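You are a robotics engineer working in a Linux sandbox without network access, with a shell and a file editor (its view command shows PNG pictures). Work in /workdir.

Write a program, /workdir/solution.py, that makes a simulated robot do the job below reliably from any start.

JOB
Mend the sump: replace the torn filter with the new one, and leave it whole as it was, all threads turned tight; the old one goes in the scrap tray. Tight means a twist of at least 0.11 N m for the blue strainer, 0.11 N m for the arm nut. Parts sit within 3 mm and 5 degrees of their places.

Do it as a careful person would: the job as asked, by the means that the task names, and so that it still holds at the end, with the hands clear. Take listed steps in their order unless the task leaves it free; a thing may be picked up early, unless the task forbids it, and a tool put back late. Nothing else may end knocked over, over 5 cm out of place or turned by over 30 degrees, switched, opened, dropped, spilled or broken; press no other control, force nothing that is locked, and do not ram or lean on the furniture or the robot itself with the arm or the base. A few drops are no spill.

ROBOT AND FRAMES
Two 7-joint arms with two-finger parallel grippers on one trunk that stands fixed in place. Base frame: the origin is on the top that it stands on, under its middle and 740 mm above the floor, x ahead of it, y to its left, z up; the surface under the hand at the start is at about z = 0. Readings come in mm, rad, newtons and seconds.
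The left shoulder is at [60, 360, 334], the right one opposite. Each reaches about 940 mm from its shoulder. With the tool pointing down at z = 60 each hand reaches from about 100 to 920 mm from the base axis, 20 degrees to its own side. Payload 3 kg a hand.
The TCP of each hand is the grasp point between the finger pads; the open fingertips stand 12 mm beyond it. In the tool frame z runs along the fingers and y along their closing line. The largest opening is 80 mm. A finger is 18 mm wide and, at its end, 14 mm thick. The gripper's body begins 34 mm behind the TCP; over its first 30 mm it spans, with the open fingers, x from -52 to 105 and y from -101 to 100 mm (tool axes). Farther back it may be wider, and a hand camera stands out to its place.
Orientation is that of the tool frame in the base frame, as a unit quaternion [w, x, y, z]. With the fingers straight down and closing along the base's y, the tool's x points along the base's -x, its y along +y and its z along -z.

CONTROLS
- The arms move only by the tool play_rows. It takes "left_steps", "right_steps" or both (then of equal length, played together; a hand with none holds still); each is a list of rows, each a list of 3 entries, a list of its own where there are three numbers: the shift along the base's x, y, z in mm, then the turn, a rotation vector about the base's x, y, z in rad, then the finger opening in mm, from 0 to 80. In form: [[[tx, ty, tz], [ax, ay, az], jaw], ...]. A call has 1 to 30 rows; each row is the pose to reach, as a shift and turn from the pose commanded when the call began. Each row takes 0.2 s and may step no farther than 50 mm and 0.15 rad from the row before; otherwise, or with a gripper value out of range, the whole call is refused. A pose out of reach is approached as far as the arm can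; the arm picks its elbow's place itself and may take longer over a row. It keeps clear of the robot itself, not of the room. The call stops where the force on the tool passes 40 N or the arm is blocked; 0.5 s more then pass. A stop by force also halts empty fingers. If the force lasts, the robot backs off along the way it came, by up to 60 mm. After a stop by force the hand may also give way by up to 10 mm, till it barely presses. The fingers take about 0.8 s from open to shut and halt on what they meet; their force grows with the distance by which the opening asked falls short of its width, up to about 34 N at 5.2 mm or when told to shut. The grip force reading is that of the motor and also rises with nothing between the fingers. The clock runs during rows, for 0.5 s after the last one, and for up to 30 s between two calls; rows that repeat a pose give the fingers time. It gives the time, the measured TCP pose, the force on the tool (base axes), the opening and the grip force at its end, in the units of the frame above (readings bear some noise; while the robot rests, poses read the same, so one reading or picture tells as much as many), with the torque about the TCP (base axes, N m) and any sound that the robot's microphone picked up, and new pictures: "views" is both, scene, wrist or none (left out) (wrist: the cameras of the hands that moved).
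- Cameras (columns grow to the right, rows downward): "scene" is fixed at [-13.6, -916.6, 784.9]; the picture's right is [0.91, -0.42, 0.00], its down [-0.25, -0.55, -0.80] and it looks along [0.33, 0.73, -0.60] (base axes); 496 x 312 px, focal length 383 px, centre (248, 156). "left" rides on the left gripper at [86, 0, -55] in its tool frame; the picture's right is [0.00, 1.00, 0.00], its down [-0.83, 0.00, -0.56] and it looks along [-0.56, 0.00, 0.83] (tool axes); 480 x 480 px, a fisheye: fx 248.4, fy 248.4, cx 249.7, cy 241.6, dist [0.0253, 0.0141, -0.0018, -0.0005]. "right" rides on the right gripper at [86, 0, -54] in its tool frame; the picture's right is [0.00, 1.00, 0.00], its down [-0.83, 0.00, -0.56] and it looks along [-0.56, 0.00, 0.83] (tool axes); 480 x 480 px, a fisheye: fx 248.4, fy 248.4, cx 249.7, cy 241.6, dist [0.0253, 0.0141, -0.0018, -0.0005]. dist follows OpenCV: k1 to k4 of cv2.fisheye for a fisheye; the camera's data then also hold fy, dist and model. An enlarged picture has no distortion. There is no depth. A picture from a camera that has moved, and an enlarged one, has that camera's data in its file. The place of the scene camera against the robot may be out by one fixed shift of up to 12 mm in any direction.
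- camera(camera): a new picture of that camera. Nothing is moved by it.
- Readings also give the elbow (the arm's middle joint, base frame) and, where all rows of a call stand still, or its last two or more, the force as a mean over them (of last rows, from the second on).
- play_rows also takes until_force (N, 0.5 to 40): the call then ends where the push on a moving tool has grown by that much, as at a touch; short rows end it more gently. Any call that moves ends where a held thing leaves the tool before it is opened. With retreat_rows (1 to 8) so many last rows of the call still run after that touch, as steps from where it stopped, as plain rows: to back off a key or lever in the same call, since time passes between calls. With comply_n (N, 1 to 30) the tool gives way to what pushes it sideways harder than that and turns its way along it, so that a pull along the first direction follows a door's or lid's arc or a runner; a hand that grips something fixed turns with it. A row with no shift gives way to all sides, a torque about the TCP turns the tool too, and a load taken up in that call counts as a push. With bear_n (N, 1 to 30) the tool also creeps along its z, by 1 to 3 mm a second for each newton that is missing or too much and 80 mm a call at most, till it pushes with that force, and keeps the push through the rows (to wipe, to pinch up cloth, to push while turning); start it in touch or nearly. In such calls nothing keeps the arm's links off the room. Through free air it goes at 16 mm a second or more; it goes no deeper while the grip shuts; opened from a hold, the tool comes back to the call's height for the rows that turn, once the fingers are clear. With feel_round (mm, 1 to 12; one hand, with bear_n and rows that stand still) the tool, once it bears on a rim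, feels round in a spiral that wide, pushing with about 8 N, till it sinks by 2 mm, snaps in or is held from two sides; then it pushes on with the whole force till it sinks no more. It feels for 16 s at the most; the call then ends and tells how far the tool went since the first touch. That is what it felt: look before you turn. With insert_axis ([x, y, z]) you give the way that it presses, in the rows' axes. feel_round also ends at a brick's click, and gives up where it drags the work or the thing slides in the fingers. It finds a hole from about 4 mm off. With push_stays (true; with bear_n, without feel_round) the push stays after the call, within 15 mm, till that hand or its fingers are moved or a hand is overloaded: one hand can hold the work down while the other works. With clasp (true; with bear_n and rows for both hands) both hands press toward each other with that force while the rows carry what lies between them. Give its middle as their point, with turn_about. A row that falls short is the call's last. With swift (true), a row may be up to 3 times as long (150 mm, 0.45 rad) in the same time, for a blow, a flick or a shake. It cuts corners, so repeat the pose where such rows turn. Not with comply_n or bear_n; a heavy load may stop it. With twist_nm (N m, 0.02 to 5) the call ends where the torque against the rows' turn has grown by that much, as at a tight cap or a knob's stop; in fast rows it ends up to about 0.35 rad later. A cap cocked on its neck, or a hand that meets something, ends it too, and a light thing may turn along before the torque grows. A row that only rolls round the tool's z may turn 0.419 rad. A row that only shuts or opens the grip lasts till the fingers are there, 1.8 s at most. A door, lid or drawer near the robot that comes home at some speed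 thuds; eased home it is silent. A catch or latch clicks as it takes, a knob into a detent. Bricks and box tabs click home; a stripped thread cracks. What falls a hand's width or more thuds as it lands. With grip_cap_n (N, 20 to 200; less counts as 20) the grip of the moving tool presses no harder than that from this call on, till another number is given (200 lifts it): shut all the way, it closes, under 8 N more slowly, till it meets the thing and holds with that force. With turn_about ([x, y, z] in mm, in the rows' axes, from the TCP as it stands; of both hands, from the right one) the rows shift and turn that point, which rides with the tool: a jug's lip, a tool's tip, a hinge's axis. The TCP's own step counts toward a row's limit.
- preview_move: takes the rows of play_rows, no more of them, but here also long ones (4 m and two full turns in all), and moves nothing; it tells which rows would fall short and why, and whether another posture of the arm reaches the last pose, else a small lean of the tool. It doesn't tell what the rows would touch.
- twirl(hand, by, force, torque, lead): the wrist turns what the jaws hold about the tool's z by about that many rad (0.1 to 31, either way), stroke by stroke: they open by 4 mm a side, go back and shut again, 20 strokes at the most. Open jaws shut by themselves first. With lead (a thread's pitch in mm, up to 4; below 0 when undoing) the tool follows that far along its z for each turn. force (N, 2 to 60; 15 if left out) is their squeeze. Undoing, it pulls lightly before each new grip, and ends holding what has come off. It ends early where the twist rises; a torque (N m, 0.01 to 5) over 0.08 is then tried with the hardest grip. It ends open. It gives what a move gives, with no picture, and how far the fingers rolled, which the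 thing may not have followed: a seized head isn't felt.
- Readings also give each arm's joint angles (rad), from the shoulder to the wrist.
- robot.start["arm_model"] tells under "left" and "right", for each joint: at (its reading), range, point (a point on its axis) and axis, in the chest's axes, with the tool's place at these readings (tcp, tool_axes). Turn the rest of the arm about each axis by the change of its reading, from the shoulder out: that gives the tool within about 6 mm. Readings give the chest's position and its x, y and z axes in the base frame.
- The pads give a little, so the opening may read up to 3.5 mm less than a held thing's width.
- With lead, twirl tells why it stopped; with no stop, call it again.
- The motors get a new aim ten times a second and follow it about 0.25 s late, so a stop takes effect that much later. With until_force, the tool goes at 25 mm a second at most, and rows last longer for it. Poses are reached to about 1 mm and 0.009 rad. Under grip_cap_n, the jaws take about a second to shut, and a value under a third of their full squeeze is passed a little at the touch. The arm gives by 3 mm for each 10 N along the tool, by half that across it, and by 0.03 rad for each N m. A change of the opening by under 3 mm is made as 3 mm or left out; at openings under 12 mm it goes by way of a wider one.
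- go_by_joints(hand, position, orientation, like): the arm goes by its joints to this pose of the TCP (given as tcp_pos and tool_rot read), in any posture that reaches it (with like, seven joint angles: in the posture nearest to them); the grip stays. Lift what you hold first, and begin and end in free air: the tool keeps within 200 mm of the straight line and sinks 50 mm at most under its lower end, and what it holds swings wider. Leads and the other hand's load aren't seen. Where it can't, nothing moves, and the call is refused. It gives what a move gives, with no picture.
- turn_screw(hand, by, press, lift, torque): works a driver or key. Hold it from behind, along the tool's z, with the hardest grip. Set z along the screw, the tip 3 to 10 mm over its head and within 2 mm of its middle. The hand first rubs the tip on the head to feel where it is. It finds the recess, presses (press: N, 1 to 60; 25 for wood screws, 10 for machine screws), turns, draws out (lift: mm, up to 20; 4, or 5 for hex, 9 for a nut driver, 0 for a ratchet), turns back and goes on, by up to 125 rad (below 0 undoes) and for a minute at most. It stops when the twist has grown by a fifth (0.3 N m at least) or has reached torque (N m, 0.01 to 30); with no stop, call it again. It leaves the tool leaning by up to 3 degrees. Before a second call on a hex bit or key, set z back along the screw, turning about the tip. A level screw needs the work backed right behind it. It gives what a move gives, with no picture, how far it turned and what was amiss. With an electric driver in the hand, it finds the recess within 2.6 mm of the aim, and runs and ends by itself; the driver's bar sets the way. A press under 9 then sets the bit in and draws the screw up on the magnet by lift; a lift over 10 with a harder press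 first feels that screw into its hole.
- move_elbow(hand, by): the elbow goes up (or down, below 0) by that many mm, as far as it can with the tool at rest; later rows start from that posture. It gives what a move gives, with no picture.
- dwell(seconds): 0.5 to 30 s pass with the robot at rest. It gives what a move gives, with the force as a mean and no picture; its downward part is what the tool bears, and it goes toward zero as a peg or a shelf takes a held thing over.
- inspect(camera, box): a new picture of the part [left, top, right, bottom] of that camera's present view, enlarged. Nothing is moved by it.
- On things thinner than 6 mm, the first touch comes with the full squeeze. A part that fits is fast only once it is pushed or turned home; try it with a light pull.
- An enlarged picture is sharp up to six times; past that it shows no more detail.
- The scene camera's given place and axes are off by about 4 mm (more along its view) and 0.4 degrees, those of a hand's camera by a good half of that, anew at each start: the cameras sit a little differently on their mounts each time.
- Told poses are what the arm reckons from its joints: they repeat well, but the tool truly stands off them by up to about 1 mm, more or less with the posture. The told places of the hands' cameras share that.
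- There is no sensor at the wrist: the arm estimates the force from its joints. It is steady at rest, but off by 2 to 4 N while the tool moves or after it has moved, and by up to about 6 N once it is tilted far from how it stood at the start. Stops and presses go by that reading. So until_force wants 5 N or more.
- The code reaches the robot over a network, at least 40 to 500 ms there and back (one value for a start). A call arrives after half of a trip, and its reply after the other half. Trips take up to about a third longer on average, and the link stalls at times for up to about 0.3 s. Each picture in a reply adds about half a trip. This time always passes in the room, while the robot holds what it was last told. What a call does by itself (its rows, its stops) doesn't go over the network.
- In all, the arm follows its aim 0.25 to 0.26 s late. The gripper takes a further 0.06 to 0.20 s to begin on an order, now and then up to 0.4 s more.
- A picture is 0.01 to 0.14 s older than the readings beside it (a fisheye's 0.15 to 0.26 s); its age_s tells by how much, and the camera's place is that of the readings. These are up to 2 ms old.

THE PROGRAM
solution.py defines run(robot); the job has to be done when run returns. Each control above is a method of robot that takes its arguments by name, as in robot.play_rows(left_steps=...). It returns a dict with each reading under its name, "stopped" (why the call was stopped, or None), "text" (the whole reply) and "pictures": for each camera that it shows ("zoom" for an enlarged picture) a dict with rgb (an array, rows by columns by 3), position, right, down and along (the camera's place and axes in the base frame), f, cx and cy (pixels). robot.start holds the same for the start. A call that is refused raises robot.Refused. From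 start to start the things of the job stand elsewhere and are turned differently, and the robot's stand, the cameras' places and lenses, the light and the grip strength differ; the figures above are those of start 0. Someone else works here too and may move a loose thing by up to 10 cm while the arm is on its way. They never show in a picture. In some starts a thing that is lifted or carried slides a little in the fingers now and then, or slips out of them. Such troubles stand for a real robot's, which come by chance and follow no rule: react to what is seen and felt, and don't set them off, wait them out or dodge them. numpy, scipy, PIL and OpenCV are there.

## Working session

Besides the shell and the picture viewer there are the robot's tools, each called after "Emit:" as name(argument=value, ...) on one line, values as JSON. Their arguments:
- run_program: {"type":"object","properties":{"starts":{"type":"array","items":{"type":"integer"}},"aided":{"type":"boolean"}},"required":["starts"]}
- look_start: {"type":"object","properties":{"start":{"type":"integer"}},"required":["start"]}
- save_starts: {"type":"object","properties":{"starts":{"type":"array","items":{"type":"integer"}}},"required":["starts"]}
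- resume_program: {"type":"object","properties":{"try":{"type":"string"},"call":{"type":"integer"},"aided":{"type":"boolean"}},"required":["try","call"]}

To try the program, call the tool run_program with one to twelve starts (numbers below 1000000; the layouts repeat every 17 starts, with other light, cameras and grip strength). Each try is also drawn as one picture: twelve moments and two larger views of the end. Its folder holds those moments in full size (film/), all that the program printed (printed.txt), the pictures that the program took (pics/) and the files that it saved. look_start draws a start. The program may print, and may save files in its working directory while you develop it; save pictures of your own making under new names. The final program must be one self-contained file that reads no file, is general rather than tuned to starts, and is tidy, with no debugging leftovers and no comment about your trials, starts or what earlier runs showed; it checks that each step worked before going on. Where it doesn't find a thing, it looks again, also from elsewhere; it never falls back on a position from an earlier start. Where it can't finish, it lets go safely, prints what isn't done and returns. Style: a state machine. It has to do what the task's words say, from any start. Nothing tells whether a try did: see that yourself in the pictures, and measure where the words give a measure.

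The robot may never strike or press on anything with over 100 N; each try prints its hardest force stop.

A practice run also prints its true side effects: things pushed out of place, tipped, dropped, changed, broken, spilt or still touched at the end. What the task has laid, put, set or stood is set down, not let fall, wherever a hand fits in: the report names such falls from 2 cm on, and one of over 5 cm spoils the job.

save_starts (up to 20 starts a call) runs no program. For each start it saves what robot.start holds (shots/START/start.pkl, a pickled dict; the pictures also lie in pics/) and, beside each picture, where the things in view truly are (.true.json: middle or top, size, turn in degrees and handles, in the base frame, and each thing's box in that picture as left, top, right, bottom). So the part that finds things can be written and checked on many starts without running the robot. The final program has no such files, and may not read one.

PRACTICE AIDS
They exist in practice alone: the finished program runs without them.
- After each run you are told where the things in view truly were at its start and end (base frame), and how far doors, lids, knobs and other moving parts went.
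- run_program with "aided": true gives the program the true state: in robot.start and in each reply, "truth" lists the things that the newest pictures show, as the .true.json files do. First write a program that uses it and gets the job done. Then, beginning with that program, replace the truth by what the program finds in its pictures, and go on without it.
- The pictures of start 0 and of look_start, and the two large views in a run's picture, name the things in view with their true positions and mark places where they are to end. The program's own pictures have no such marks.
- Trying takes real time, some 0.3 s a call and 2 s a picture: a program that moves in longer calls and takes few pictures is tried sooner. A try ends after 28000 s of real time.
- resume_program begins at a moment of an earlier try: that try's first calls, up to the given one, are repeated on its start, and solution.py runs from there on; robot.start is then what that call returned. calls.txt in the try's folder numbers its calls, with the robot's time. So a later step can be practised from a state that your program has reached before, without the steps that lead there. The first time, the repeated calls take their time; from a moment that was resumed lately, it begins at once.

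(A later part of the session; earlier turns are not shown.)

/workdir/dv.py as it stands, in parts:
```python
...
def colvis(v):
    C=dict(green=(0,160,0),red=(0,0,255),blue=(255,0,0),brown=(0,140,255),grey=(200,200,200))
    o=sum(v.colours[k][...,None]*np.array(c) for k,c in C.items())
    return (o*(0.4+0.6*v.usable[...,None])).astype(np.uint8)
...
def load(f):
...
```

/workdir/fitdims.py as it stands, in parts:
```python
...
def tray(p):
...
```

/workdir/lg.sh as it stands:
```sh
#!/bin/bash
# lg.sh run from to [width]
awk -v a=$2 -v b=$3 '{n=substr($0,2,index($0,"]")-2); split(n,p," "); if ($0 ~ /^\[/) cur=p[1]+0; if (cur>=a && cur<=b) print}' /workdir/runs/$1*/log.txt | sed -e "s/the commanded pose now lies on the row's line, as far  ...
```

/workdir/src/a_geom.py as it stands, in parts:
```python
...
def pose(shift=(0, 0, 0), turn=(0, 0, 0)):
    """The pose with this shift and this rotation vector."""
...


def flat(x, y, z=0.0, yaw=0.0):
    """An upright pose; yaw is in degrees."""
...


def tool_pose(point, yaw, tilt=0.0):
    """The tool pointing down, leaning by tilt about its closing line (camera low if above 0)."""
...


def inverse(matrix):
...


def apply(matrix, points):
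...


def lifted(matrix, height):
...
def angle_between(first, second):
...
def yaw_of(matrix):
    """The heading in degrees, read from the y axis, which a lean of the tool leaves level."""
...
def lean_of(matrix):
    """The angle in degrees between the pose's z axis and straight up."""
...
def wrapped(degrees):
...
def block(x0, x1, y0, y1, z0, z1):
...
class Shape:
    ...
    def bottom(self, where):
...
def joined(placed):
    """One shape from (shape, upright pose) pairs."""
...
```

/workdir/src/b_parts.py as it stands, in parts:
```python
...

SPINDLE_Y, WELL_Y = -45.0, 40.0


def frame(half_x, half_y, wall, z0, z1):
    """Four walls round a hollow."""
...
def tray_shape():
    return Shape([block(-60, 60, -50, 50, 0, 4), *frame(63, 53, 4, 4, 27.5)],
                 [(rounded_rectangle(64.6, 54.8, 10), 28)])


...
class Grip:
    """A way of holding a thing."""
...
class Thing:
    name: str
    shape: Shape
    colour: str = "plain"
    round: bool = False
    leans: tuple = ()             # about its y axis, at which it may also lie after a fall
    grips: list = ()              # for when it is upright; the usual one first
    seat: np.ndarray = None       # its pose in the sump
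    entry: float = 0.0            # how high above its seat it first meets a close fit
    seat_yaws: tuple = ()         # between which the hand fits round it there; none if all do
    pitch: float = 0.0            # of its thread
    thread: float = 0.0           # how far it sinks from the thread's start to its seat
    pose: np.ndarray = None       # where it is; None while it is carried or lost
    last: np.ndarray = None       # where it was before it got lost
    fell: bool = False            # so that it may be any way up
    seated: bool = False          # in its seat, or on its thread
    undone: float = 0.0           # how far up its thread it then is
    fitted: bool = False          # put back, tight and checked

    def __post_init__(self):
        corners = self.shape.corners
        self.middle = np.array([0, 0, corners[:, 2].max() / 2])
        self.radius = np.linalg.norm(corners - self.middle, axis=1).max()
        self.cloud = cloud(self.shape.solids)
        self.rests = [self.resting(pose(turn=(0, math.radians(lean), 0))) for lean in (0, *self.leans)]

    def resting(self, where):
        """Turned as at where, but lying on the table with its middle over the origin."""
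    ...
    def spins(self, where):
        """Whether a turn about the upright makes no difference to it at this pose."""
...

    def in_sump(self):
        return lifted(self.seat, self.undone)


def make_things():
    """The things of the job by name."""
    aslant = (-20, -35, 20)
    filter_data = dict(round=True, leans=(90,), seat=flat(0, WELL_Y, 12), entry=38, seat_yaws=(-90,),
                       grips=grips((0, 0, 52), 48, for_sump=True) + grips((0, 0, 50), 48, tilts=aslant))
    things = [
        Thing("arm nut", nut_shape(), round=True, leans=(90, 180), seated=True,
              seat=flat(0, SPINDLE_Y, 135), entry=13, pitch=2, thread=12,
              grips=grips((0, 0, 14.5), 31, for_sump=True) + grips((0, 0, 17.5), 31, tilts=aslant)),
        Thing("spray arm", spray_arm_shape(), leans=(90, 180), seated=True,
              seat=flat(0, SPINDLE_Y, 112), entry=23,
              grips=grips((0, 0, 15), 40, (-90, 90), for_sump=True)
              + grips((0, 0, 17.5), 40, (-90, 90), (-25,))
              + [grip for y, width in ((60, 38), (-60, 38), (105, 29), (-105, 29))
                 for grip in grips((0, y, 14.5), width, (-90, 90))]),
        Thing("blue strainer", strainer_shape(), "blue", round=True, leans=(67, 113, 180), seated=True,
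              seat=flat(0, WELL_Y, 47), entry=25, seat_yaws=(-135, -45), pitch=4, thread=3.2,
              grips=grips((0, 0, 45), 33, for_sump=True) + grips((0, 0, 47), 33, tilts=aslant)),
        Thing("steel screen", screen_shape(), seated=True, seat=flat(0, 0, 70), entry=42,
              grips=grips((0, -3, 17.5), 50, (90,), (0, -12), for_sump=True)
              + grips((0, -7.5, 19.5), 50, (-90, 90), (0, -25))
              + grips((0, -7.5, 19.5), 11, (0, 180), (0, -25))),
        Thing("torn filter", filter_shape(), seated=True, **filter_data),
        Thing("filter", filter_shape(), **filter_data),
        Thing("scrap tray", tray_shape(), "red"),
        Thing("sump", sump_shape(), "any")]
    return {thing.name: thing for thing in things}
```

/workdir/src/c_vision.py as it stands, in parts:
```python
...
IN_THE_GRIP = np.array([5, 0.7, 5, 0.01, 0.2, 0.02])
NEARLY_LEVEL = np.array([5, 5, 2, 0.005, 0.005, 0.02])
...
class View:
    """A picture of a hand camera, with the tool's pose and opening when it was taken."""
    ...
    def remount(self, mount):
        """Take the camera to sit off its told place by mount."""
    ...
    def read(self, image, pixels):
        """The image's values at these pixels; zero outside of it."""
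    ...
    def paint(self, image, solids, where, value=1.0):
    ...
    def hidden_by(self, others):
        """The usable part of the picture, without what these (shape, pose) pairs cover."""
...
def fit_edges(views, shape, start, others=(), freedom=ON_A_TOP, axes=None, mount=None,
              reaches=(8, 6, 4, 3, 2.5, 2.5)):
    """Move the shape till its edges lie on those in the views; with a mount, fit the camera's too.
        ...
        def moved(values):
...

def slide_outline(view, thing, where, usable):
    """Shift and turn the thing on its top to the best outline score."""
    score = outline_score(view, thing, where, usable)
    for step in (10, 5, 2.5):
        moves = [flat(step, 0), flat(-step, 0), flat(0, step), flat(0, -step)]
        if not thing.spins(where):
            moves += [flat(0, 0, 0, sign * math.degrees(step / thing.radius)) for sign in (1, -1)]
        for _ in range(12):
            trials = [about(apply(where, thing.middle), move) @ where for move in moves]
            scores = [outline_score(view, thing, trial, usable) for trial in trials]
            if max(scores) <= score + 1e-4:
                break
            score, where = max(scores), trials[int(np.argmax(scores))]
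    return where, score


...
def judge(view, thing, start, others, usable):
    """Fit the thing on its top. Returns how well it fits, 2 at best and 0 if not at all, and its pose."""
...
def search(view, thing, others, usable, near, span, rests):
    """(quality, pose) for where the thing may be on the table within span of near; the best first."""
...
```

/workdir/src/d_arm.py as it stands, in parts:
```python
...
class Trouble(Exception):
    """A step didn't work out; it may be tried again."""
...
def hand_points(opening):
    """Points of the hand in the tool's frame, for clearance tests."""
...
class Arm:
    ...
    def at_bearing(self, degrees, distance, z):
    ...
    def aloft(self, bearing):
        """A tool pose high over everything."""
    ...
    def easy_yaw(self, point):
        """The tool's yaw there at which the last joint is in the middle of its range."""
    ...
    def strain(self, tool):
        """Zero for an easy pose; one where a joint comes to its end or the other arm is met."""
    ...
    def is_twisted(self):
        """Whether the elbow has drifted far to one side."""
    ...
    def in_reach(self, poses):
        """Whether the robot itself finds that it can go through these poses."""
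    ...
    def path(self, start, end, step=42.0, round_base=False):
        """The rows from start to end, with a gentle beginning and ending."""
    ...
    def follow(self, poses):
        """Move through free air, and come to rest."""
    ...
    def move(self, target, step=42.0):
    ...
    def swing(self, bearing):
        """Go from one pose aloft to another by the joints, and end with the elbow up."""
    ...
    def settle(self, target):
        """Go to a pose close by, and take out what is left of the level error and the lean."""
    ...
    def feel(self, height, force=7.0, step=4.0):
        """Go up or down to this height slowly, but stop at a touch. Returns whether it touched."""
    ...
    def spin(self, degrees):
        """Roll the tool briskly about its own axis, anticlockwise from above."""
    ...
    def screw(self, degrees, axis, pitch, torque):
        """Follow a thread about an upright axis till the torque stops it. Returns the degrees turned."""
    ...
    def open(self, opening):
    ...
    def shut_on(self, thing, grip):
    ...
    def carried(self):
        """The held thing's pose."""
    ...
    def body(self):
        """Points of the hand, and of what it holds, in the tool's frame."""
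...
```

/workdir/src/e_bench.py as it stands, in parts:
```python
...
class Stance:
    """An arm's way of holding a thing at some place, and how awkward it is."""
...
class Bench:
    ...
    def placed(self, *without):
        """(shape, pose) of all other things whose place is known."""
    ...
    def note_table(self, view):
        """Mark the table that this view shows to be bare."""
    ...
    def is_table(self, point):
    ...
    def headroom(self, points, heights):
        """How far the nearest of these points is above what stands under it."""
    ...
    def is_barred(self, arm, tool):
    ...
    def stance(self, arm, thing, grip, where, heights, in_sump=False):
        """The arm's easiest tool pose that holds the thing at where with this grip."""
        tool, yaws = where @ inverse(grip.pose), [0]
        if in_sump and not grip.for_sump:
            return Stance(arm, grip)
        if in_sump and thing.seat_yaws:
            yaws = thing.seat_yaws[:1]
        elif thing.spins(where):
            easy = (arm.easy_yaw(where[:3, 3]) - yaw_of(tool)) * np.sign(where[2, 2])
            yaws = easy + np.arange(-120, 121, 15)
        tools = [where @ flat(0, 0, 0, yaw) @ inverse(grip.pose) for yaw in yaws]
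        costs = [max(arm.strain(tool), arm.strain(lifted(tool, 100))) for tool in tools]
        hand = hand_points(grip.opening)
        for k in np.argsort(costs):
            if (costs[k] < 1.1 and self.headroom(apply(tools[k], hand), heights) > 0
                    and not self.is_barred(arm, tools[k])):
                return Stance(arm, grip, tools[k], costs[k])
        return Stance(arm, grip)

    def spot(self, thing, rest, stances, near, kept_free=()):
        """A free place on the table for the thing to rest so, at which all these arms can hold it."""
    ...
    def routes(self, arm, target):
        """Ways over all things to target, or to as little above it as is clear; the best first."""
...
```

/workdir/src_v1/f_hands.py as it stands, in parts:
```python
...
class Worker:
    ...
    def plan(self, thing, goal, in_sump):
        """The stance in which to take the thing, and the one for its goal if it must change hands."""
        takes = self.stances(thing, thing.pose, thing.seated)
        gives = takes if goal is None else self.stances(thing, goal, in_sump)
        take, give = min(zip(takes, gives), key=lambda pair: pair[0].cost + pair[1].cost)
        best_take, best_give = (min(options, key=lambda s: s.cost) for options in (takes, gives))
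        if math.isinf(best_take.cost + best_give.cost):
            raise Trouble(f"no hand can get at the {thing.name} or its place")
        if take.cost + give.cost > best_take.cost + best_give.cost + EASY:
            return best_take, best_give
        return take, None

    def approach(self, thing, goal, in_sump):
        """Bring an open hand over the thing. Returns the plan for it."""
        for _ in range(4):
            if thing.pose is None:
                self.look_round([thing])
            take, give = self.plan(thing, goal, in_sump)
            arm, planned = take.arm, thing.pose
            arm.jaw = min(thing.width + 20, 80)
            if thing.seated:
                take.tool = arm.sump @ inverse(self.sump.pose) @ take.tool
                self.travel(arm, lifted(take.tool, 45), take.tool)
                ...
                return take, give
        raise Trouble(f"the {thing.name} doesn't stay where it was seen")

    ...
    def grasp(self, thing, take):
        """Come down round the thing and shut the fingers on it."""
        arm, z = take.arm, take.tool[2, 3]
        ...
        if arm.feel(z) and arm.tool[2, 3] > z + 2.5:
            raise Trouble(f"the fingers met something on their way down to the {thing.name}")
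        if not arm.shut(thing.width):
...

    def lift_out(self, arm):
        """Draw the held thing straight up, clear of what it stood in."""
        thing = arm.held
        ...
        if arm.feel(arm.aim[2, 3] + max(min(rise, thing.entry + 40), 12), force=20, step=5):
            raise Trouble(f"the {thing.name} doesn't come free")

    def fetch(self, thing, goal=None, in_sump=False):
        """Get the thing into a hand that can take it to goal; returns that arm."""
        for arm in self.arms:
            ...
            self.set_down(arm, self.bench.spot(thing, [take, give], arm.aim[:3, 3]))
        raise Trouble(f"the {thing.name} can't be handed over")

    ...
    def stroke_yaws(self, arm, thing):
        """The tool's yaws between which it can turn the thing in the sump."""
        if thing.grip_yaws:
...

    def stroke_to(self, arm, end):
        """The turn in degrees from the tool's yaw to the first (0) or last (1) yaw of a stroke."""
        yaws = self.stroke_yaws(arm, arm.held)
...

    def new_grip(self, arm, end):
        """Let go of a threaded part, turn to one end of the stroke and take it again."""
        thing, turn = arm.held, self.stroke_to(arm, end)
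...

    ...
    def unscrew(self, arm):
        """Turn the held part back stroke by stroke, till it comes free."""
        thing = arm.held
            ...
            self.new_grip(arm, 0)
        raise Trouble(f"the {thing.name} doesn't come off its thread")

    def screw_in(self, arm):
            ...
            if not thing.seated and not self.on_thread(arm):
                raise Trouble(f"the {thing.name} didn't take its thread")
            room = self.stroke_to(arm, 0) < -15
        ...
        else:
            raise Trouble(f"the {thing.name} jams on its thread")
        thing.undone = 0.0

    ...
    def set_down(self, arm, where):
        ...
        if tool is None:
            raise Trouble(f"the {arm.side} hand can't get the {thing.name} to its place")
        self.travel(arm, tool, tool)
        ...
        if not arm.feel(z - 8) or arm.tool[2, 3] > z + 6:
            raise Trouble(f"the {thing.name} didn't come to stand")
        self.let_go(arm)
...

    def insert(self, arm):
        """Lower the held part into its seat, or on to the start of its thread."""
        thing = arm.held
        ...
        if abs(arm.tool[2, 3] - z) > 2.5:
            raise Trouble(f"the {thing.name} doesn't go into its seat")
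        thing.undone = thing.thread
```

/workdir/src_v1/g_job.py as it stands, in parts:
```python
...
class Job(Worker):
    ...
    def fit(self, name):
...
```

```bash
cd /workdir && ./lg.sh 020_start24 128 160 | sed 's/ J \[[^]]*\]//' | cut -c1-200; cat hook.py; for r in 021 022; do cat runs/${r}_start24/printed.txt | cut -c1-250; done; cat ev_grip.py
```

```text
[129 200.7] follow l 21 (200.2 -139.6 87.7 y-134.2 l0.3) F [-1.9,-0.5,0.0] Tz -0.12 o 29.4 
[130 200.7] look check_grip arm nut believed (200.1 -139.6 73.2 y-134.2 l0.3) true [200.0,-140.0,81.0] -112.0 1 [70.0,92.0]
[130 200.7] check_grip [left] -> . 0.0s
[131 205.8] feel l 22 {uf: 7.0} (200.1 -140.3 17.6 y-134.2 l0.2) F [-1.4,1.0,0.0] Tz -0.12 o 29.3 ["row 21: FORCE; "]
[132 206.8] open l 1 (200.1 -140.3 17.5 y-134.2 l0.3) F [-1.59,1.01,0.03] Tz -0.12 o 45.3 
[133 208.8] feel l 7 {uf: 10} (199.7 -140.3 47.7 y-134.2 l0.3) F [-2.1,-0.6,-2.9] Tz -0.12 o 45.3 
[133 208.8] set_down [left,(200.0 -140.0 0.0 y-0.0 l0.0)] -> None 0.2s
[133 208.8] STATE ARM_OFF
[133 208.8] plan [spray arm:(370.0 -245.1 112.0 y-0.1 l0.0),None,False] -> [<left (370.0 -245.1 127.0 y-90.1 l0.0) 0.01>,None] 0.0s
[135 212.5] follow l 14 (369.8 -245.2 171.9 y-90.2 l0.0) F [-1.2,0.5,0.1] Tz -0.02 o 60.3 
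[136 214.0] follow l 4 (370.1 -245.1 151.9 y-90.2 l0.0) F [-0.8,-0.4,0.3] Tz -0.03 o 60.3 
[137 216.2] feel l 8 {uf: 7.0} (370.2 -245.1 134.0 y-90.2 l0.0) F [-0.7,-1.4,0.2] Tz -0.08 o 60.3 ["row 8: FORCE; "]
[137 216.2] PRINT the fingers met something on their way down to the spray arm
[138 217.3] open l 1 (370.1 -245.1 134.0 y-90.2 l0.0) F [-0.69,-1.3,0.11] Tz -0.09 o 70.3 
[139 219.8] feel l 9 {uf: 15} (369.6 -244.7 174.3 y-90.2 l0.0) F [-0.8,-0.9,-2.0] Tz -0.23 o 70.3 
[139 219.8] STATE ARM_OFF
[139 219.8] plan [spray arm:(370.0 -245.1 112.0 y-0.1 l0.0),None,False] -> [<left (370.0 -245.1 127.0 y-90.1 l0.0) 0.01>,None] 0.0s
[141 221.0] follow l 2 (369.4 -244.9 172.0 y-90.2 l0.0) F [-0.8,0.1,-0.3] Tz -0.15 o 60.3 
[142 222.5] follow l 4 (369.8 -245.0 151.6 y-90.2 l0.0) F [-0.7,0.4,0.8] Tz -0.16 o 60.3 
[143 224.7] feel l 8 {uf: 7.0} (370.1 -245.6 133.9 y-90.2 l0.1) F [-0.5,0.4,1.6] Tz -0.16 o 60.3 ["row 8: FORCE; "]
[143 224.7] PRINT the fingers met something on their way down to the spray arm
[144 225.7] open l 1 (370.1 -245.6 133.9 y-90.2 l0.0) F [-0.53,0.29,1.47] Tz -0.15 o 70.3 
[145 228.2] feel l 9 {uf: 15} (370.0 -245.1 174.3 y-90.2 l0.0) F [-1.1,-0.6,-2.3] Tz -0.31 o 70.3 
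[145 228.2] STATE ARM_OFF
[145 228.2] plan [spray arm:(370.0 -245.1 112.0 y-0.1 l0.0),None,False] -> [<left (370.0 -245.1 127.0 y-90.1 l0.0) 0.01>,None] 0.0s
[147 229.4] follow l 2 (370.3 -245.1 171.7 y-90.2 l0.0) F [-1.1,-0.3,-1.1] Tz -0.31 o 60.3 
[148 230.9] follow l 4 (370.3 -245.1 151.4 y-90.2 l0.0) F [-0.7,0.4,0.1] Tz -0.08 o 60.3 
[149 233.5] feel l 8 {uf: 7.0} (369.9 -245.3 129.5 y-90.2 l0.1) F [-1.4,-1.8,0.1] Tz -0.04 o 60.3 ["row 8: FORCE; "]
[149 233.5] PRINT the fingers met something on their way down to the spray arm
[150 234.6] open l 1 (369.9 -245.3 129.7 y-90.2 l0.1) F [-1.47,-1.44,-0.63] Tz -0.05 o 70.3 
[151 237.0] feel l 9 {uf: 15} (370.1 -245.1 169.3 y-90.2 l0.1) F [-0.7,0.2,-2.9] Tz -0.12 o 70.3 
[151 237.0] STATE ARM_OFF
[151 237.0] plan [spray arm:(370.0 -245.1 112.0 y-0.1 l0.0),None,False] -> [<left (370.0 -245.1 127.0 y-90.1 l0.0) 0.01>,None] 0.0s
[153 238.2] follow l 2 (370.1 -244.9 171.8 y-90.2 l0.1) F [-1.0,-0.5,-2.5] Tz -0.14 o 60.3 
[154 239.7] follow l 4 (370.4 -244.9 151.3 y-90.2 l0.1) F [-0.9,-0.2,0.2] Tz -0.11 o 60.3 
[155 242.0] feel l 8 {uf: 7.0} (370.1 -246.0 130.2 y-90.3 l0.1) F [-2.8,0.6,6.2] Tz -0.09 o 60.3 
[156 247.8] shut l 2 (368.4 -246.5 130.3 y-90.3 l0.2) F [-3.34,-0.73,4.43] Tz -0.19 o 45.2 
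[156 247.8] PRINT the fingers didn't get hold of the spray arm
[156 247.8] Traceback (most recent call last):
 File "solution.py",line 1463,in run
 else: work_through(job,state)
 ~~~~~~~~~~~~^^^^^^^^^^^^
 File "solution.py",line 1361,in work_through
 state,troubles = job.step(state),0
 ~~~~~~~~^^^^^^^
 File "solution.py",line 1447,in step
 return _step(self,state)
 File "solution.py",line 1352,in step
 work[state]()
 ~~~~~~~~~~~^^
 File "solution.py",line 1342,in <lambda>
 State.ARM_OFF: lambda: self.remove("spray arm"),
 ~~~~~~~~~~~^^^^^^^^^^^^^
 File "solution.py",line 1304,in remove
 arm = self.fetch(thing)
 File "solution.py",line 1431,in g
 t0 = time.process_time(); r = f(self,*a,**k)
 ~^^^^^^^^^^^^^^^
 File "solution.py",line 1124,in fetch
 self.grasp(thing,take)
 ~~~~~~~~~~^^^^^^^^^^^^^
 File "solution.py",line 1105,in grasp
 raise Trouble(f"the fingers didn't get hold of the {thing.name}")
<run_path>.Trouble: the fingers didn't get hold of the spray arm

[156 247.8] PRINT 156 <run_path>.Trouble: the fingers didn't get hold of the spray arm
import re
L,R=job.left,job.right
def prev(arm,poses):
    rep=robot.r.preview_move(**{f"{arm.side}_steps":arm.rows_for(poses)}); t=rep['text']
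    if 'every row is in reach' in t: return None,''
    m=re.search(r'row (\d+)',t); 
    return (int(m.group(1)) if m else -1),t
def goto(arm,T,**k): arm.follow(arm.path(arm.aim,T,**k))
goto(L,tool_pose((400,50,400),-90))
shown=0
L.jaw=68
for b,r,z in ((-90,420,450),(-115,420,450),(-115,520,520),(-140,450,500)):
    goto(R,tool_pose(R.at_bearing(b,r,z),b),round_base=True)
    R.note(robot.move_elbow(hand='right',by=200)); R.aim=R.tool
    print('REST',b,r,z,np.round(R.joints,2))
    for tilt in (0,20,35):
      for zz in (52,110,170):
        out=[]
        for ang in (85,70,55,40,20,0,-20):
            ds=list(range(330,110,-10)); ps=[]
            for d in ds:
                p=R.at_bearing(ang,d,zz); ps.append(tool_pose(p,L.bearing(p)[0]+(-20 if tilt==0 else -25),tilt))
            k,t=prev(L,ps)
            if k is not None and shown<2: print(t[:700]); shown+=1
            out.append('%4s'%(ds[k-1] if k else '-')+('' if k is None or 'other arm' in t.split('\n')[0] else '*'))
        print(' tilt',tilt,'z',zz,' '.join(out))
goto(R,tool_pose((400,-360,350),0),round_base=True)
goto(L,L.rest)
R.note(robot.move_elbow(hand='right',by=200)); R.aim=R.tool
R.jaw=68
for tilt in (0,-20,-35,-50):
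  for zz in (52,110,170):
    out=[]
    for ang in (80,55,20,-30,-65):
        ds=list(range(380,120,-10)); ps=[tool_pose(R.at_bearing(ang,d,zz),ang,tilt) for d in ds]
        k,t=prev(R,ps); out.append('%4s(%.2f)'%((ds[k-1],R.strain(ps[k-1])) if k else ('-',0)))
    print('own tilt',tilt,'z',zz,' '.join(out), re.findall(r'row \d+:([^;]*)',t)[:1])
None None None [([200.0, -141.0, 11.0], -112.0, 0, [0.0, 21.0])]
[200.2, -140.3, 17.4] 45.3 [-1.6, 1.1, 0.1] [([195.0, -136.0, 11.0], -111.0, 1, [0.0, 21.0])]
[200.0, -139.6, 47.5] 45.3 [-2.1, -1.1, -3.1] [([195.0, -134.0, 40.0], -112.0, 4, [27.0, 52.0])]
[200.0, -139.6, 47.4] 80.0 [-2.1, -1.1, -3.2] [([182.0, -122.0, 39.0], -112.0, 4, [27.0, 52.0])]
open [200.1, -140.3, 17.4] 45.3 [-1.6, 1.0, -0.1] None [([195.0, -136.0, 11.0], -111.0, 1, [0.0, 21.0])]
down [199.9, -140.2, 13.7] 45.3 [-2.2, -0.6, 0.5] None [([195.0, -136.0, 11.0], -111.0, 0, [0.0, 21.0])]
wider [199.8, -140.2, 13.7] 60.3 [-2.1, -0.6, 0.4] None [([195.0, -136.0, 11.0], -111.0, 0, [0.0, 21.0])]
up [200.5, -139.9, 28.6] 60.3 [-1.4, -1.4, -2.5] None [([195.0, -136.0, 11.0], -111.0, 0, [0.0, 21.0])]
exec(open('dv.py').read())
T=make_things()
for r in sys.argv[1].split(','):
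  for f in sorted(glob.glob(f'runs/{int(r):03d}_*/v*.pkl')):
    d=pickle.load(open(f,'rb'))
    if not d['held'] or d['held'] not in d['truth']: continue
    v=load(f); th=T[d['held']]; t=d['truth'][th.name]
    start=d['tool']@d['grip']
    w,share,_=fit_edges([v],th.shape,start,(),IN_THE_GRIP,d['tool'])
    mid=[0,0,t['size'][2]/2]; inv=inverse(d['tool'])
    c=apply(inv,t['centre'])
    print(f[5:8],f[-7:-4],th.name[:9].ljust(9),'share %.2f'%share,'nominal err',np.round(apply(inv,apply(start,mid))-c,1),'fit err',np.round(apply(inv,apply(w,mid))-c,1),'lean fit %.1f true %d'%(lean_of(w),t['tilt']),np.round(np.degrees(turn_of(inv@w@inverse(d['grip']))),1))
```

```bash
cd /workdir && rm -f src/f_hands.py src/g_job.py && python3 - <<'EOF'
p='/workdir/src/b_parts.py'; s=open(p).read()
s=s.replace('''    grips: list = ()              # for when it is upright; the usual one first
''','''    grips: list = ()              # for when it is upright; the usual one first
    waists: tuple = ()            # (z, width) where it is held when it isn't: from its top, its foot
''')
s=s.replace('''    last: np.ndarray = None       # where it was before it got lost
''','''    last: np.ndarray = None       # where it was before it was picked up or got lost
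''')
s=s.replace('''    fitted: bool = False          # put back, tight and checked
''','''    fitted: bool = False          # in the place where it is to end, tight and checked
''')
s=s.replace('''    def in_sump(self):
        return lifted(self.seat, self.undone)
''','''    def in_sump(self):
        return lifted(self.seat, self.undone)

    def lose(self, last, fell=False):
        self.pose, self.last, self.fell = None, last, fell or self.fell
        self.seated = self.fitted = False

    def is_upright(self):
        return lean_of(self.pose) < (14 if self.round else 40)

    def grips_now(self):
        """The ways of holding it as it lies."""
        if self.is_upright():
            return self.grips
        axis, options = self.pose[:3, 2], []
        heading = math.degrees(math.atan2(axis[1], axis[0]))
        for yaw in (heading, heading + 180) if self.round else ():
            for tilt in (-50, -44, -36, -24, -12, 0, 12, 20, 26):
                tool = tool_pose((0, 0, 0), yaw, tilt)
                z, width = self.waists[int(tool[:3, 2] @ axis > 0)]
                tool[:3, 3] = apply(self.pose, (0, 0, z)) - 6 * tool[:3, 2]
                options.append(Grip(inverse(tool) @ self.pose, width))
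        return options
''')
s=s.replace('''    filter_data = dict(round=True, leans=(90,), seat=flat(0, WELL_Y, 12), entry=38, seat_yaws=(-90,),
''','''    filter_data = dict(round=True, leans=(90,), seat=flat(0, WELL_Y, 12), entry=38, seat_yaws=(-90,),
                       waists=((28.4, 48), (28.4, 48)),
''')
s=s.replace('''entry=13, pitch=2, thread=12,
''','''entry=13, pitch=2, thread=12, waists=((14, 31), (2, 31)),
''')
s=s.replace('''pitch=4, thread=3.2,
''','''pitch=4, thread=3.2,
              waists=((41, 33), (13, 28)),
''')
open(p,'w').write(s)
p='/workdir/src/e_bench.py'; s=open(p).read()
s=s.replace("self.headroom(apply(tools[k], hand), heights) > 0\n","self.headroom(apply(tools[k], hand), heights) > 1\n")
open(p,'w').write(s)
p='/workdir/src/c_vision.py'; s=open(p).read()
s=s.replace('''def slide_outline(''','''def is_gone(view, thing, usable):
    """Whether the view shows bare table where the thing should be."""
    inside = view.paint(np.zeros_like(usable), thing.shape.solids, thing.pose) * usable
    return (view.colours["green"] * inside).sum() > max(60, 0.35 * inside.sum())


def slide_outline(''')
open(p,'w').write(s)
EOF
cat > src/f_scout.py <<'EOF'


# ---------------------------------------------------------------------------------------------
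# Getting about and finding things
# ---------------------------------------------------------------------------------------------

class Scout:
    def __init__(self, robot):
        self.robot = robot
        self.things = make_things()
        self.sump, self.tray = self.things["sump"], self.things["scrap tray"]
        self.arms = [Arm(robot, "right", -115), Arm(robot, "left", 30)]
        self.bench = Bench(self.things, self.arms)

    # -- getting about

    def go(self, arm, target, then=None):
        """Take the tool to target or to just above it, from where it must be able to go on to then."""
        for way in self.bench.routes(arm, target)[:4]:
            if arm.in_reach(way + ([] if then is None else arm.path(way[-1], then))):
                arm.follow(way)
                return
        self.bench.barred.append((arm, target if then is None else then))
        raise Trouble(f"there is no clear way for the {arm.side} hand")

    def straighten(self, arm):
        """Bring the hand aloft in front of its shoulder, with the elbow up."""
        if not arm.resting:
            self.go(arm, arm.aloft(0))
        if arm.is_twisted():
            self.bench.barred = [entry for entry in self.bench.barred if entry[0] is not arm]
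        if arm.resting or arm.is_twisted():
            arm.resting = False
            arm.swing(0)

    def retire(self, arm):
        if not arm.resting:
            self.straighten(arm)
            arm.swing(arm.rest_bearing)
            arm.resting = True

    def travel(self, arm, target, then=None):
        """Like go, with the other arm out of the way."""
        for other in self.arms:
            if other is not arm:
                self.retire(other)
        if arm.resting or (arm.is_twisted() and not arm.held and gap(arm.aim, target) > 60):
            self.straighten(arm)
        self.go(arm, target, then)

    def viewpoint(self, arm, point, roll, z):
        """A tool pose over the point, or as near to it as is easy for the arm."""
        bearing, distance = arm.bearing(point)
        point = arm.at_bearing(bearing, np.clip(distance, 350, 660), z)
        return tool_pose(point, arm.easy_yaw(point) + roll * arm.mirror)

    def lookouts(self, arm):
        """High poses from which the hand's camera overlooks the table."""
        places = ((0, 360, 0), (-50, 430, -90), (-25, 520, -180), (35, 420, 35), (-65, 520, -65))
        return [tool_pose(arm.at_bearing(arm.mirror * bearing, distance, 380), arm.mirror * yaw)
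                for bearing, distance, yaw in places]

    def handiest(self, point):
        """The arm that looks at this point most easily; one that is out already goes first."""
        def cost(arm):
            tool = self.viewpoint(arm, point, 0, 230)
            return arm.strain(tool) + np.linalg.norm(tool[:2, 3] - point[:2]) / 100 + 0.5 * arm.resting

        return min(self.arms, key=cost)

    # -- the sump

    def sump_with_parts(self, *without):
        parts = [thing for thing in self.bench.in_sump() if thing not in (self.sump, *without)]
        return joined([(self.sump.shape, np.eye(4))] + [(part.shape, part.in_sump()) for part in parts])

    def note_sump(self, where):
        self.sump.pose = where
        for thing in self.things.values():
            if thing.seated:
                thing.pose = where @ thing.in_sump()

    def fit_sump(self, views, start, load=(), **options):
        """Fit the sump with the parts that are fast in it; the spray arm is free to turn."""
        spray_arm = self.things["spray arm"]
        fixed = [thing for thing in self.bench.in_sump() if thing is not spray_arm]
        others = self.bench.placed(*fixed) + list(load)
        return fit_edges(views, self.sump_with_parts(spray_arm), start, others, **options)

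    def measure_sump(self, arm):
        """Look at the sump from all round, to learn its pose and how this arm's camera sits."""
        views, fits, guess = [], [], self.sump.pose
        for roll in (90, 30, -30, -90):
            self.travel(arm, self.viewpoint(arm, guess[:3, 3], roll, 230))
            views.append(arm.photograph())
        for start in (guess, guess @ flat(0, 0, 0, 180)):
            self.note_sump(start)
            fits.append(self.fit_sump(views, start, mount=arm.mount))
        where, share, mount = max(fits, key=lambda fit: fit[1])
        if share < 0.5:
            self.sump.pose = None
            raise Trouble("the sump doesn't look as it should")
        arm.sump, arm.mount = where, mount
        self.note_sump(where)
        for view in views:
            view.remount(mount)
            self.study(view, arm)

    # -- loose things

    def unhidden(self, view, others):
        """The part of the view in which a loose thing would stand out from the table or the tray."""
        return view.hidden_by([other for other in others if other[0] is not self.tray.shape])

    def in_tray(self, where, thing):
        x, y, _ = apply(inverse(self.tray.pose) @ where, thing.middle)
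        return abs(x) < 60 and abs(y) < 50

    def locate(self, view, thing, near, span, load=()):
        """Search the table within span of near for the thing. Returns whether it was found."""
        before = thing.last if thing.pose is None else thing.pose
        others = self.bench.placed(thing) + list(load)
        found = search(view, thing, others, self.unhidden(view, others), near, span,
                       thing.rests if thing.fell else thing.rests[:1])
        if before is not None:
            found = [(quality - angle_between(thing.motion(before, where), np.eye(4)) / 1800, where)
                     for quality, where in found if self.bench.is_table(where[:3, 3])]
        if found:
            thing.pose = max(found, key=lambda entry: entry[0])[1]
            if thing is not self.tray and self.tray.pose is not None and self.in_tray(thing.pose, thing):
                thing.pose = lifted(thing.pose, TRAY_FLOOR)
        return bool(found)

    def is_in_seat(self, view, thing):
        """Whether the view shows the thing in its seat, or as far up its thread as it is thought to be."""
        start = self.sump.pose @ thing.in_sump()
        where, share, _ = fit_edges([view], thing.shape, start, self.bench.placed(thing), reaches=(5, 4, 3, 2.5))
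        return share > 0.55 and gap(where, start) < 3

    def study(self, view, arm):
        """Note what the view shows of bare table, of missing things and of things that were moved."""
        self.bench.note_table(view)
        if self.sump.pose is None:
            whole = Thing("whole sump", self.sump_with_parts(), "any")
            if self.locate(view, whole, view.eye, 600):
                self.note_sump(whole.pose)
        for thing in list(self.things.values())[::-1]:
            if thing is self.sump or thing is arm.held or thing.seated:
                continue
            if thing.pose is not None:
                if is_gone(view, thing, view.hidden_by(self.bench.placed(thing) + arm.load())):
                    self.locate(view, thing, thing.pose[:3, 3], 130, arm.load())
            elif thing.last is None or not self.locate(view, thing, thing.last[:3, 3], 250, arm.load()):
                self.locate(view, thing, view.eye, 600, arm.load())

    def look(self, arm):
        view = arm.photograph()
        self.study(view, arm)
        return view

    def find(self, thing):
        """Look for the thing from over where it was last, then from high over the whole table."""
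        places = [(arm, lookout) for arm in self.arms for lookout in self.lookouts(arm)]
        if thing.last is not None:
            point = thing.last[:3, 3]
            arm = self.handiest(point)
            places = [(arm, self.viewpoint(arm, point, roll, 250)) for roll in (0, 90, -90)] + places
        for arm, tool in places:
            if self.bench.is_barred(arm, tool):
                continue
            self.travel(arm, tool)
            view = self.look(arm)
            if thing.pose is None and thing.fell and gap(thing.last, self.sump.pose) < 200:
                thing.undone = thing.thread
                thing.seated = self.is_in_seat(view, thing)
                self.note_sump(self.sump.pose)
            if thing.pose is not None:
                return
        raise Trouble(f"the {thing.name} is nowhere to be seen")

    def sight(self, arm, thing):
        """Find a loose thing anew from close by; it may have been moved."""
        view, others = self.look(arm), self.bench.placed(thing) + arm.load()
        quality, where = judge(view, thing, thing.pose, others, self.unhidden(view, others))
        if quality > 0:
            thing.pose = where
        if quality == 0 or thing.fell:
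            if not self.locate(view, thing, thing.pose[:3, 3], 160, arm.load()) and quality == 0:
                thing.lose(thing.pose)
                raise Trouble(f"the {thing.name} isn't where it was")
EOF
cat > src/g_fitter.py <<'EOF'


# ---------------------------------------------------------------------------------------------
# Taking, screwing and putting
# ---------------------------------------------------------------------------------------------

HAND_OVER = 0.45            # what setting a thing down for a better stance costs
STOP_TWIST = 0.35           # N m; the wrist's own friction may pass for this much
MORE_TWIST = 0.15           # N m; what has to come on top of it at a true stop
PROBES = [(radius * math.cos(angle), radius * math.sin(angle))      # offsets tried at a seat's rim
          for radius, count in ((0, 2), (1.6, 6), (3.2, 8))
          for angle in np.linspace(0, math.tau, count, endpoint=False)]


def most_upright(thing, grip):
    """The thing as upright as it can be set on the table from this grip."""
    tilts = np.arange(-55, 36)
    ups = -np.c_[np.sin(np.radians(tilts)), np.zeros(len(tilts)), np.cos(np.radians(tilts))]
    clear = ((hand_points(grip.opening) @ ups.T).min(0)
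             > (apply(grip.pose, thing.shape.corners) @ ups.T).min(0) + 1.2)
    tilt = tilts[np.argmax(ups @ grip.pose[:3, 2] + 10 * clear)]
    return thing.resting(tool_pose((0, 0, 0), 0, tilt) @ grip.pose)


class Fitter(Scout):
    def __init__(self, robot):
        super().__init__(robot)
        self.kept_free = []     # a place for handing things over

    # -- taking

    def stances(self, thing, where, grips, in_sump):
        """For each arm and each of the grips, the best stance at where."""
        heights = self.bench.heights(thing, *(self.bench.in_sump() if in_sump else ()))
        return [self.bench.stance(arm, thing, grip, where, heights, in_sump)
                for arm in self.arms for grip in grips]

    def plan(self, thing, goal, in_sump):
        """The stance in which to take the thing, and the one for its goal if it must change hands."""
        grips = thing.grips_now()
        takes = self.stances(thing, thing.pose, grips, thing.seated)
        for take in takes:
            take.cost += 0.3 * (not take.grip.for_sump) + lean_of(most_upright(thing, take.grip)) / 50
        gives = takes if goal is None else self.stances(thing, goal, grips, in_sump)
        if not all(any(stance.tool is not None for stance in options) for options in (takes, gives)):
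            raise Trouble(f"no hand can get at the {thing.name} or its place")
        take, give = min(zip(takes, gives), key=lambda pair: pair[0].cost + pair[1].cost)
        best_take, best_give = (min(options, key=lambda s: s.cost) for options in (takes, gives))
        if take.cost + give.cost > best_take.cost + best_give.cost + HAND_OVER:
            return best_take, best_give
        return take, None

    def approach(self, thing, goal, in_sump):
        """Bring an open hand over the thing. Returns the plan for it."""
        for _ in range(4):
            take, give = self.plan(thing, goal, in_sump)
            arm, planned = take.arm, thing.pose
            arm.jaw = take.grip.opening
            if thing.seated:
                take.tool = arm.sump @ inverse(self.sump.pose) @ take.tool
                self.travel(arm, lifted(take.tool, 45), take.tool)
                return take, give
            for height in (110, 40):
                self.travel(arm, lifted(take.tool, height), take.tool)
                self.sight(arm, thing)
                tool = thing.motion(planned, thing.pose) @ take.tool
                if gap(tool, take.tool) > 12 or angle_between(tool, take.tool) > 10:
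                    break
            else:
                take.tool = tool
                return take, give
        raise Trouble(f"the {thing.name} doesn't stay where it was seen")

    def grasp(self, thing, take):
        """Come down round the thing and shut the fingers on it."""
        arm, z = take.arm, take.tool[2, 3]
        arm.settle(lifted(take.tool, min(thing.shape.top(thing.pose) + 21, arm.aim[2, 3]) - z))
        if arm.feel(z) and arm.tool[2, 3] > z + 2.5:
            raise Trouble(f"the fingers met something on their way down to the {thing.name}")
        arm.shut_on(thing, take.grip)
        if not thing.seated:
            where, share = self.seen_in_hand(arm.photograph(), arm)
            if share < 0.35 or gap(where, arm.carried()) > 8:
                raise Trouble(f"the {thing.name} isn't between the fingers as it should be")

    def lift_out(self, arm):
        """Draw the held thing straight up, clear of what it stood in."""
        thing, z = arm.held, arm.aim[2, 3]
        rise = 12.0
        if thing.seated:
            rise = np.clip(self.sump.shape.top(self.sump.pose) + 8 - thing.pose[2, 3], 12, thing.entry + 40)
        if arm.feel(z + rise, force=20, step=5):
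            arm.feel(z)
            raise Trouble(f"the {thing.name} doesn't come free")
        thing.lose(thing.pose)

    def fetch(self, thing, goal=None, in_sump=False):
        """Get the thing into a hand that can take it to goal; returns that arm."""
        for _ in range(3):
            take, give = self.approach(thing, goal, in_sump)
            arm = take.arm
            self.grasp(thing, take)
            if thing.seated and thing.pitch:
                self.unscrew(arm)
            self.lift_out(arm)
            if give is None:
                return arm
            self.set_down(arm, self.bench.spot(thing, thing.rests[0], [take, give], arm.aim[:3, 3]))
        raise Trouble(f"the {thing.name} can't be handed over")

    # -- holding

    def seen_in_hand(self, view, arm):
        """The held thing's pose as the view shows it, and the share of its edges that show there."""
        fits = []
        for sunk, turned in ((0, 0), (7, 0), (3, 0.3), (3, -0.3), (3, 0.6), (3, -0.6)):
            start = arm.tool @ pose((0, 0, sunk), (0, turned, 0)) @ arm.grip.pose
            where, share, _ = fit_edges([view], arm.held.shape, start, (), IN_THE_GRIP, arm.tool,
                                        reaches=(14, 10, 8, 6, 4, 3, 2.5))
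            fits.append((where, share - 0.1 * bool(fits)))
            if fits[0][1] > 0.6:
                break
        return max(fits, key=lambda fit: fit[1])

    def check_grip(self, arm):
        """See how the held thing sits in the fingers; it may have slid. Returns the view."""
        view, thing, before = self.look(arm), arm.held, arm.carried()
        where, share = self.seen_in_hand(view, arm)
        shift, turned = apply(where, thing.middle) - apply(before, thing.middle), angle_between(where, before)
        if share > 0.4:
            arm.grip = replace(arm.grip, pose=inverse(arm.tool) @ (where if turned > 3 else pose(shift) @ before))
            if turned > 7 or np.linalg.norm(shift) > 8:
                raise Trouble(f"the {thing.name} has slid in the fingers")
        return view

    def withdraw(self, arm):
        """Open the fingers and draw them up clear of what they held."""
        if arm.opening > 3:
            arm.open(max(arm.jaw, arm.opening + 14))
        if arm.feel(arm.aim[2, 3] + 32, force=12, step=5):
            raise Trouble(f"the {arm.side} hand caught on something")

    # -- threads

    def stroke_yaws(self, arm, thing):
        """The tool's yaws between which it can turn the thing in the sump."""
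        if thing.seat_yaws:
            return [yaw_of(arm.sump) + yaw for yaw in thing.seat_yaws]
        easy = arm.easy_yaw(apply(arm.sump, thing.seat[:3, 3]))
        return easy - 90, easy + 90

    def stroke_to(self, arm, end):
        """The turn in degrees from the tool's yaw to the first (0) or last (1) yaw of a stroke."""
        yaws = self.stroke_yaws(arm, arm.held)
        return yaws[end] - np.mean(yaws) - wrapped(yaw_of(arm.aim) - np.mean(yaws))

    def new_grip(self, arm, end):
        """Let go of a threaded part, turn to one end of the stroke and take it again."""
        thing, turn = arm.held, self.stroke_to(arm, end)
        grip = thing.grips[0]
        self.note_sump(self.sump.pose)
        arm.open(grip.width + 12)
        arm.spin(turn)
        arm.move(tool_pose((arm.sump @ thing.in_sump() @ inverse(grip.pose))[:3, 3], yaw_of(arm.aim)))
        arm.shut_on(thing, grip)

    def on_thread(self, arm):
        """Whether the held part withstands a light pull."""
        start = arm.aim
        if not arm.feel(start[2, 3] + 8, force=9, step=2):
            return False
        arm.move(start)
        return True

    def unscrew(self, arm):
        """Turn the held part back stroke by stroke, till it comes free."""
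        thing = arm.held
        thing.fitted = False
        for _ in range(8 + 3 * round(thing.thread / thing.pitch)):
            stroke = self.stroke_to(arm, 1)
            arm.spin(stroke)
            thing.undone = min(thing.undone + thing.pitch * stroke / 360, thing.thread)
            if not self.on_thread(arm):
                return
            self.new_grip(arm, 0)
        raise Trouble(f"the {thing.name} doesn't come off its thread")

    def screw_in(self, arm):
        """Turn the held part down its thread till it stops, or till the full grip slips on it."""
        thing, left = arm.held, arm.held.thread
        axis = apply(arm.sump, thing.seat[:3, 3])
        for _ in range(10 + 3 * round(thing.thread / thing.pitch)):
            stroke = self.stroke_to(arm, 0)
            turned = arm.screw(stroke, axis, thing.pitch, STOP_TWIST)
            left += thing.pitch * turned / 360
            thing.undone = max(left, 0.0)
            if not thing.seated and not self.on_thread(arm):
                thing.fell = True
                raise Trouble(f"the {thing.name} didn't take its thread")
            thing.seated = True
            self.note_sump(self.sump.pose)
            stopped = left < thing.pitch and turned - stroke > 15 and arm.screw(-15, axis, 0, MORE_TWIST) > -9
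            if stopped or left < -1.5 * thing.pitch:
                thing.undone = 0.0
                return
            self.new_grip(arm, 1)
        raise Trouble(f"the {thing.name} jams on its thread")

    # -- putting

    def set_down(self, arm, where):
        """Set the held thing on the table or in the tray, and see how it has come to rest."""
        thing, level = arm.held, arm.held.shape.bottom(where)
        tool = self.bench.stance(arm, thing, arm.grip, where, self.bench.heights()).tool
        if tool is None:
            raise Trouble(f"the {arm.side} hand can't get the {thing.name} to its place")
        self.travel(arm, tool, tool)
        self.check_grip(arm)
        z = arm.tool[2, 3] + level - thing.shape.bottom(arm.carried())
        if self.bench.headroom(apply(lifted(tool, z - tool[2, 3]), arm.body()), self.bench.heights()) < -5:
            raise Trouble(f"the place for the {thing.name} is no longer free")
        if not arm.feel(z - 8) or arm.tool[2, 3] > z + 6:
            raise Trouble(f"the {thing.name} didn't come to stand")
        self.note_rest(thing, arm.carried(), level)
        arm.open(arm.grip.width + 12)
        room = apply(arm.tool, arm.body())[:, 2].min() - level
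        arm.feel(arm.aim[2, 3] - np.clip(room, 1, 4), force=5)      # strips off what clings to a pad
        self.withdraw(arm)
        self.travel(arm, lifted(tool, 60))
        self.sight(arm, thing)

    def note_rest(self, thing, where, level):
        """The thing is let go at where; it will settle upright unless it leans far."""
        thing.fell = lean_of(where) > 10
        x, y, _ = apply(where, thing.middle)
        thing.pose = where if thing.fell else flat(x, y, level, yaw_of(where))

    def put_aside(self, arm):
        """Set the held thing on a free spot, as upright as the grip allows."""
        rest = most_upright(arm.held, arm.grip)
        self.set_down(arm, self.bench.spot(arm.held, rest, [Stance(arm, arm.grip)], arm.aim[:3, 3],
                                           self.kept_free))

    def line_up(self, arm, place):
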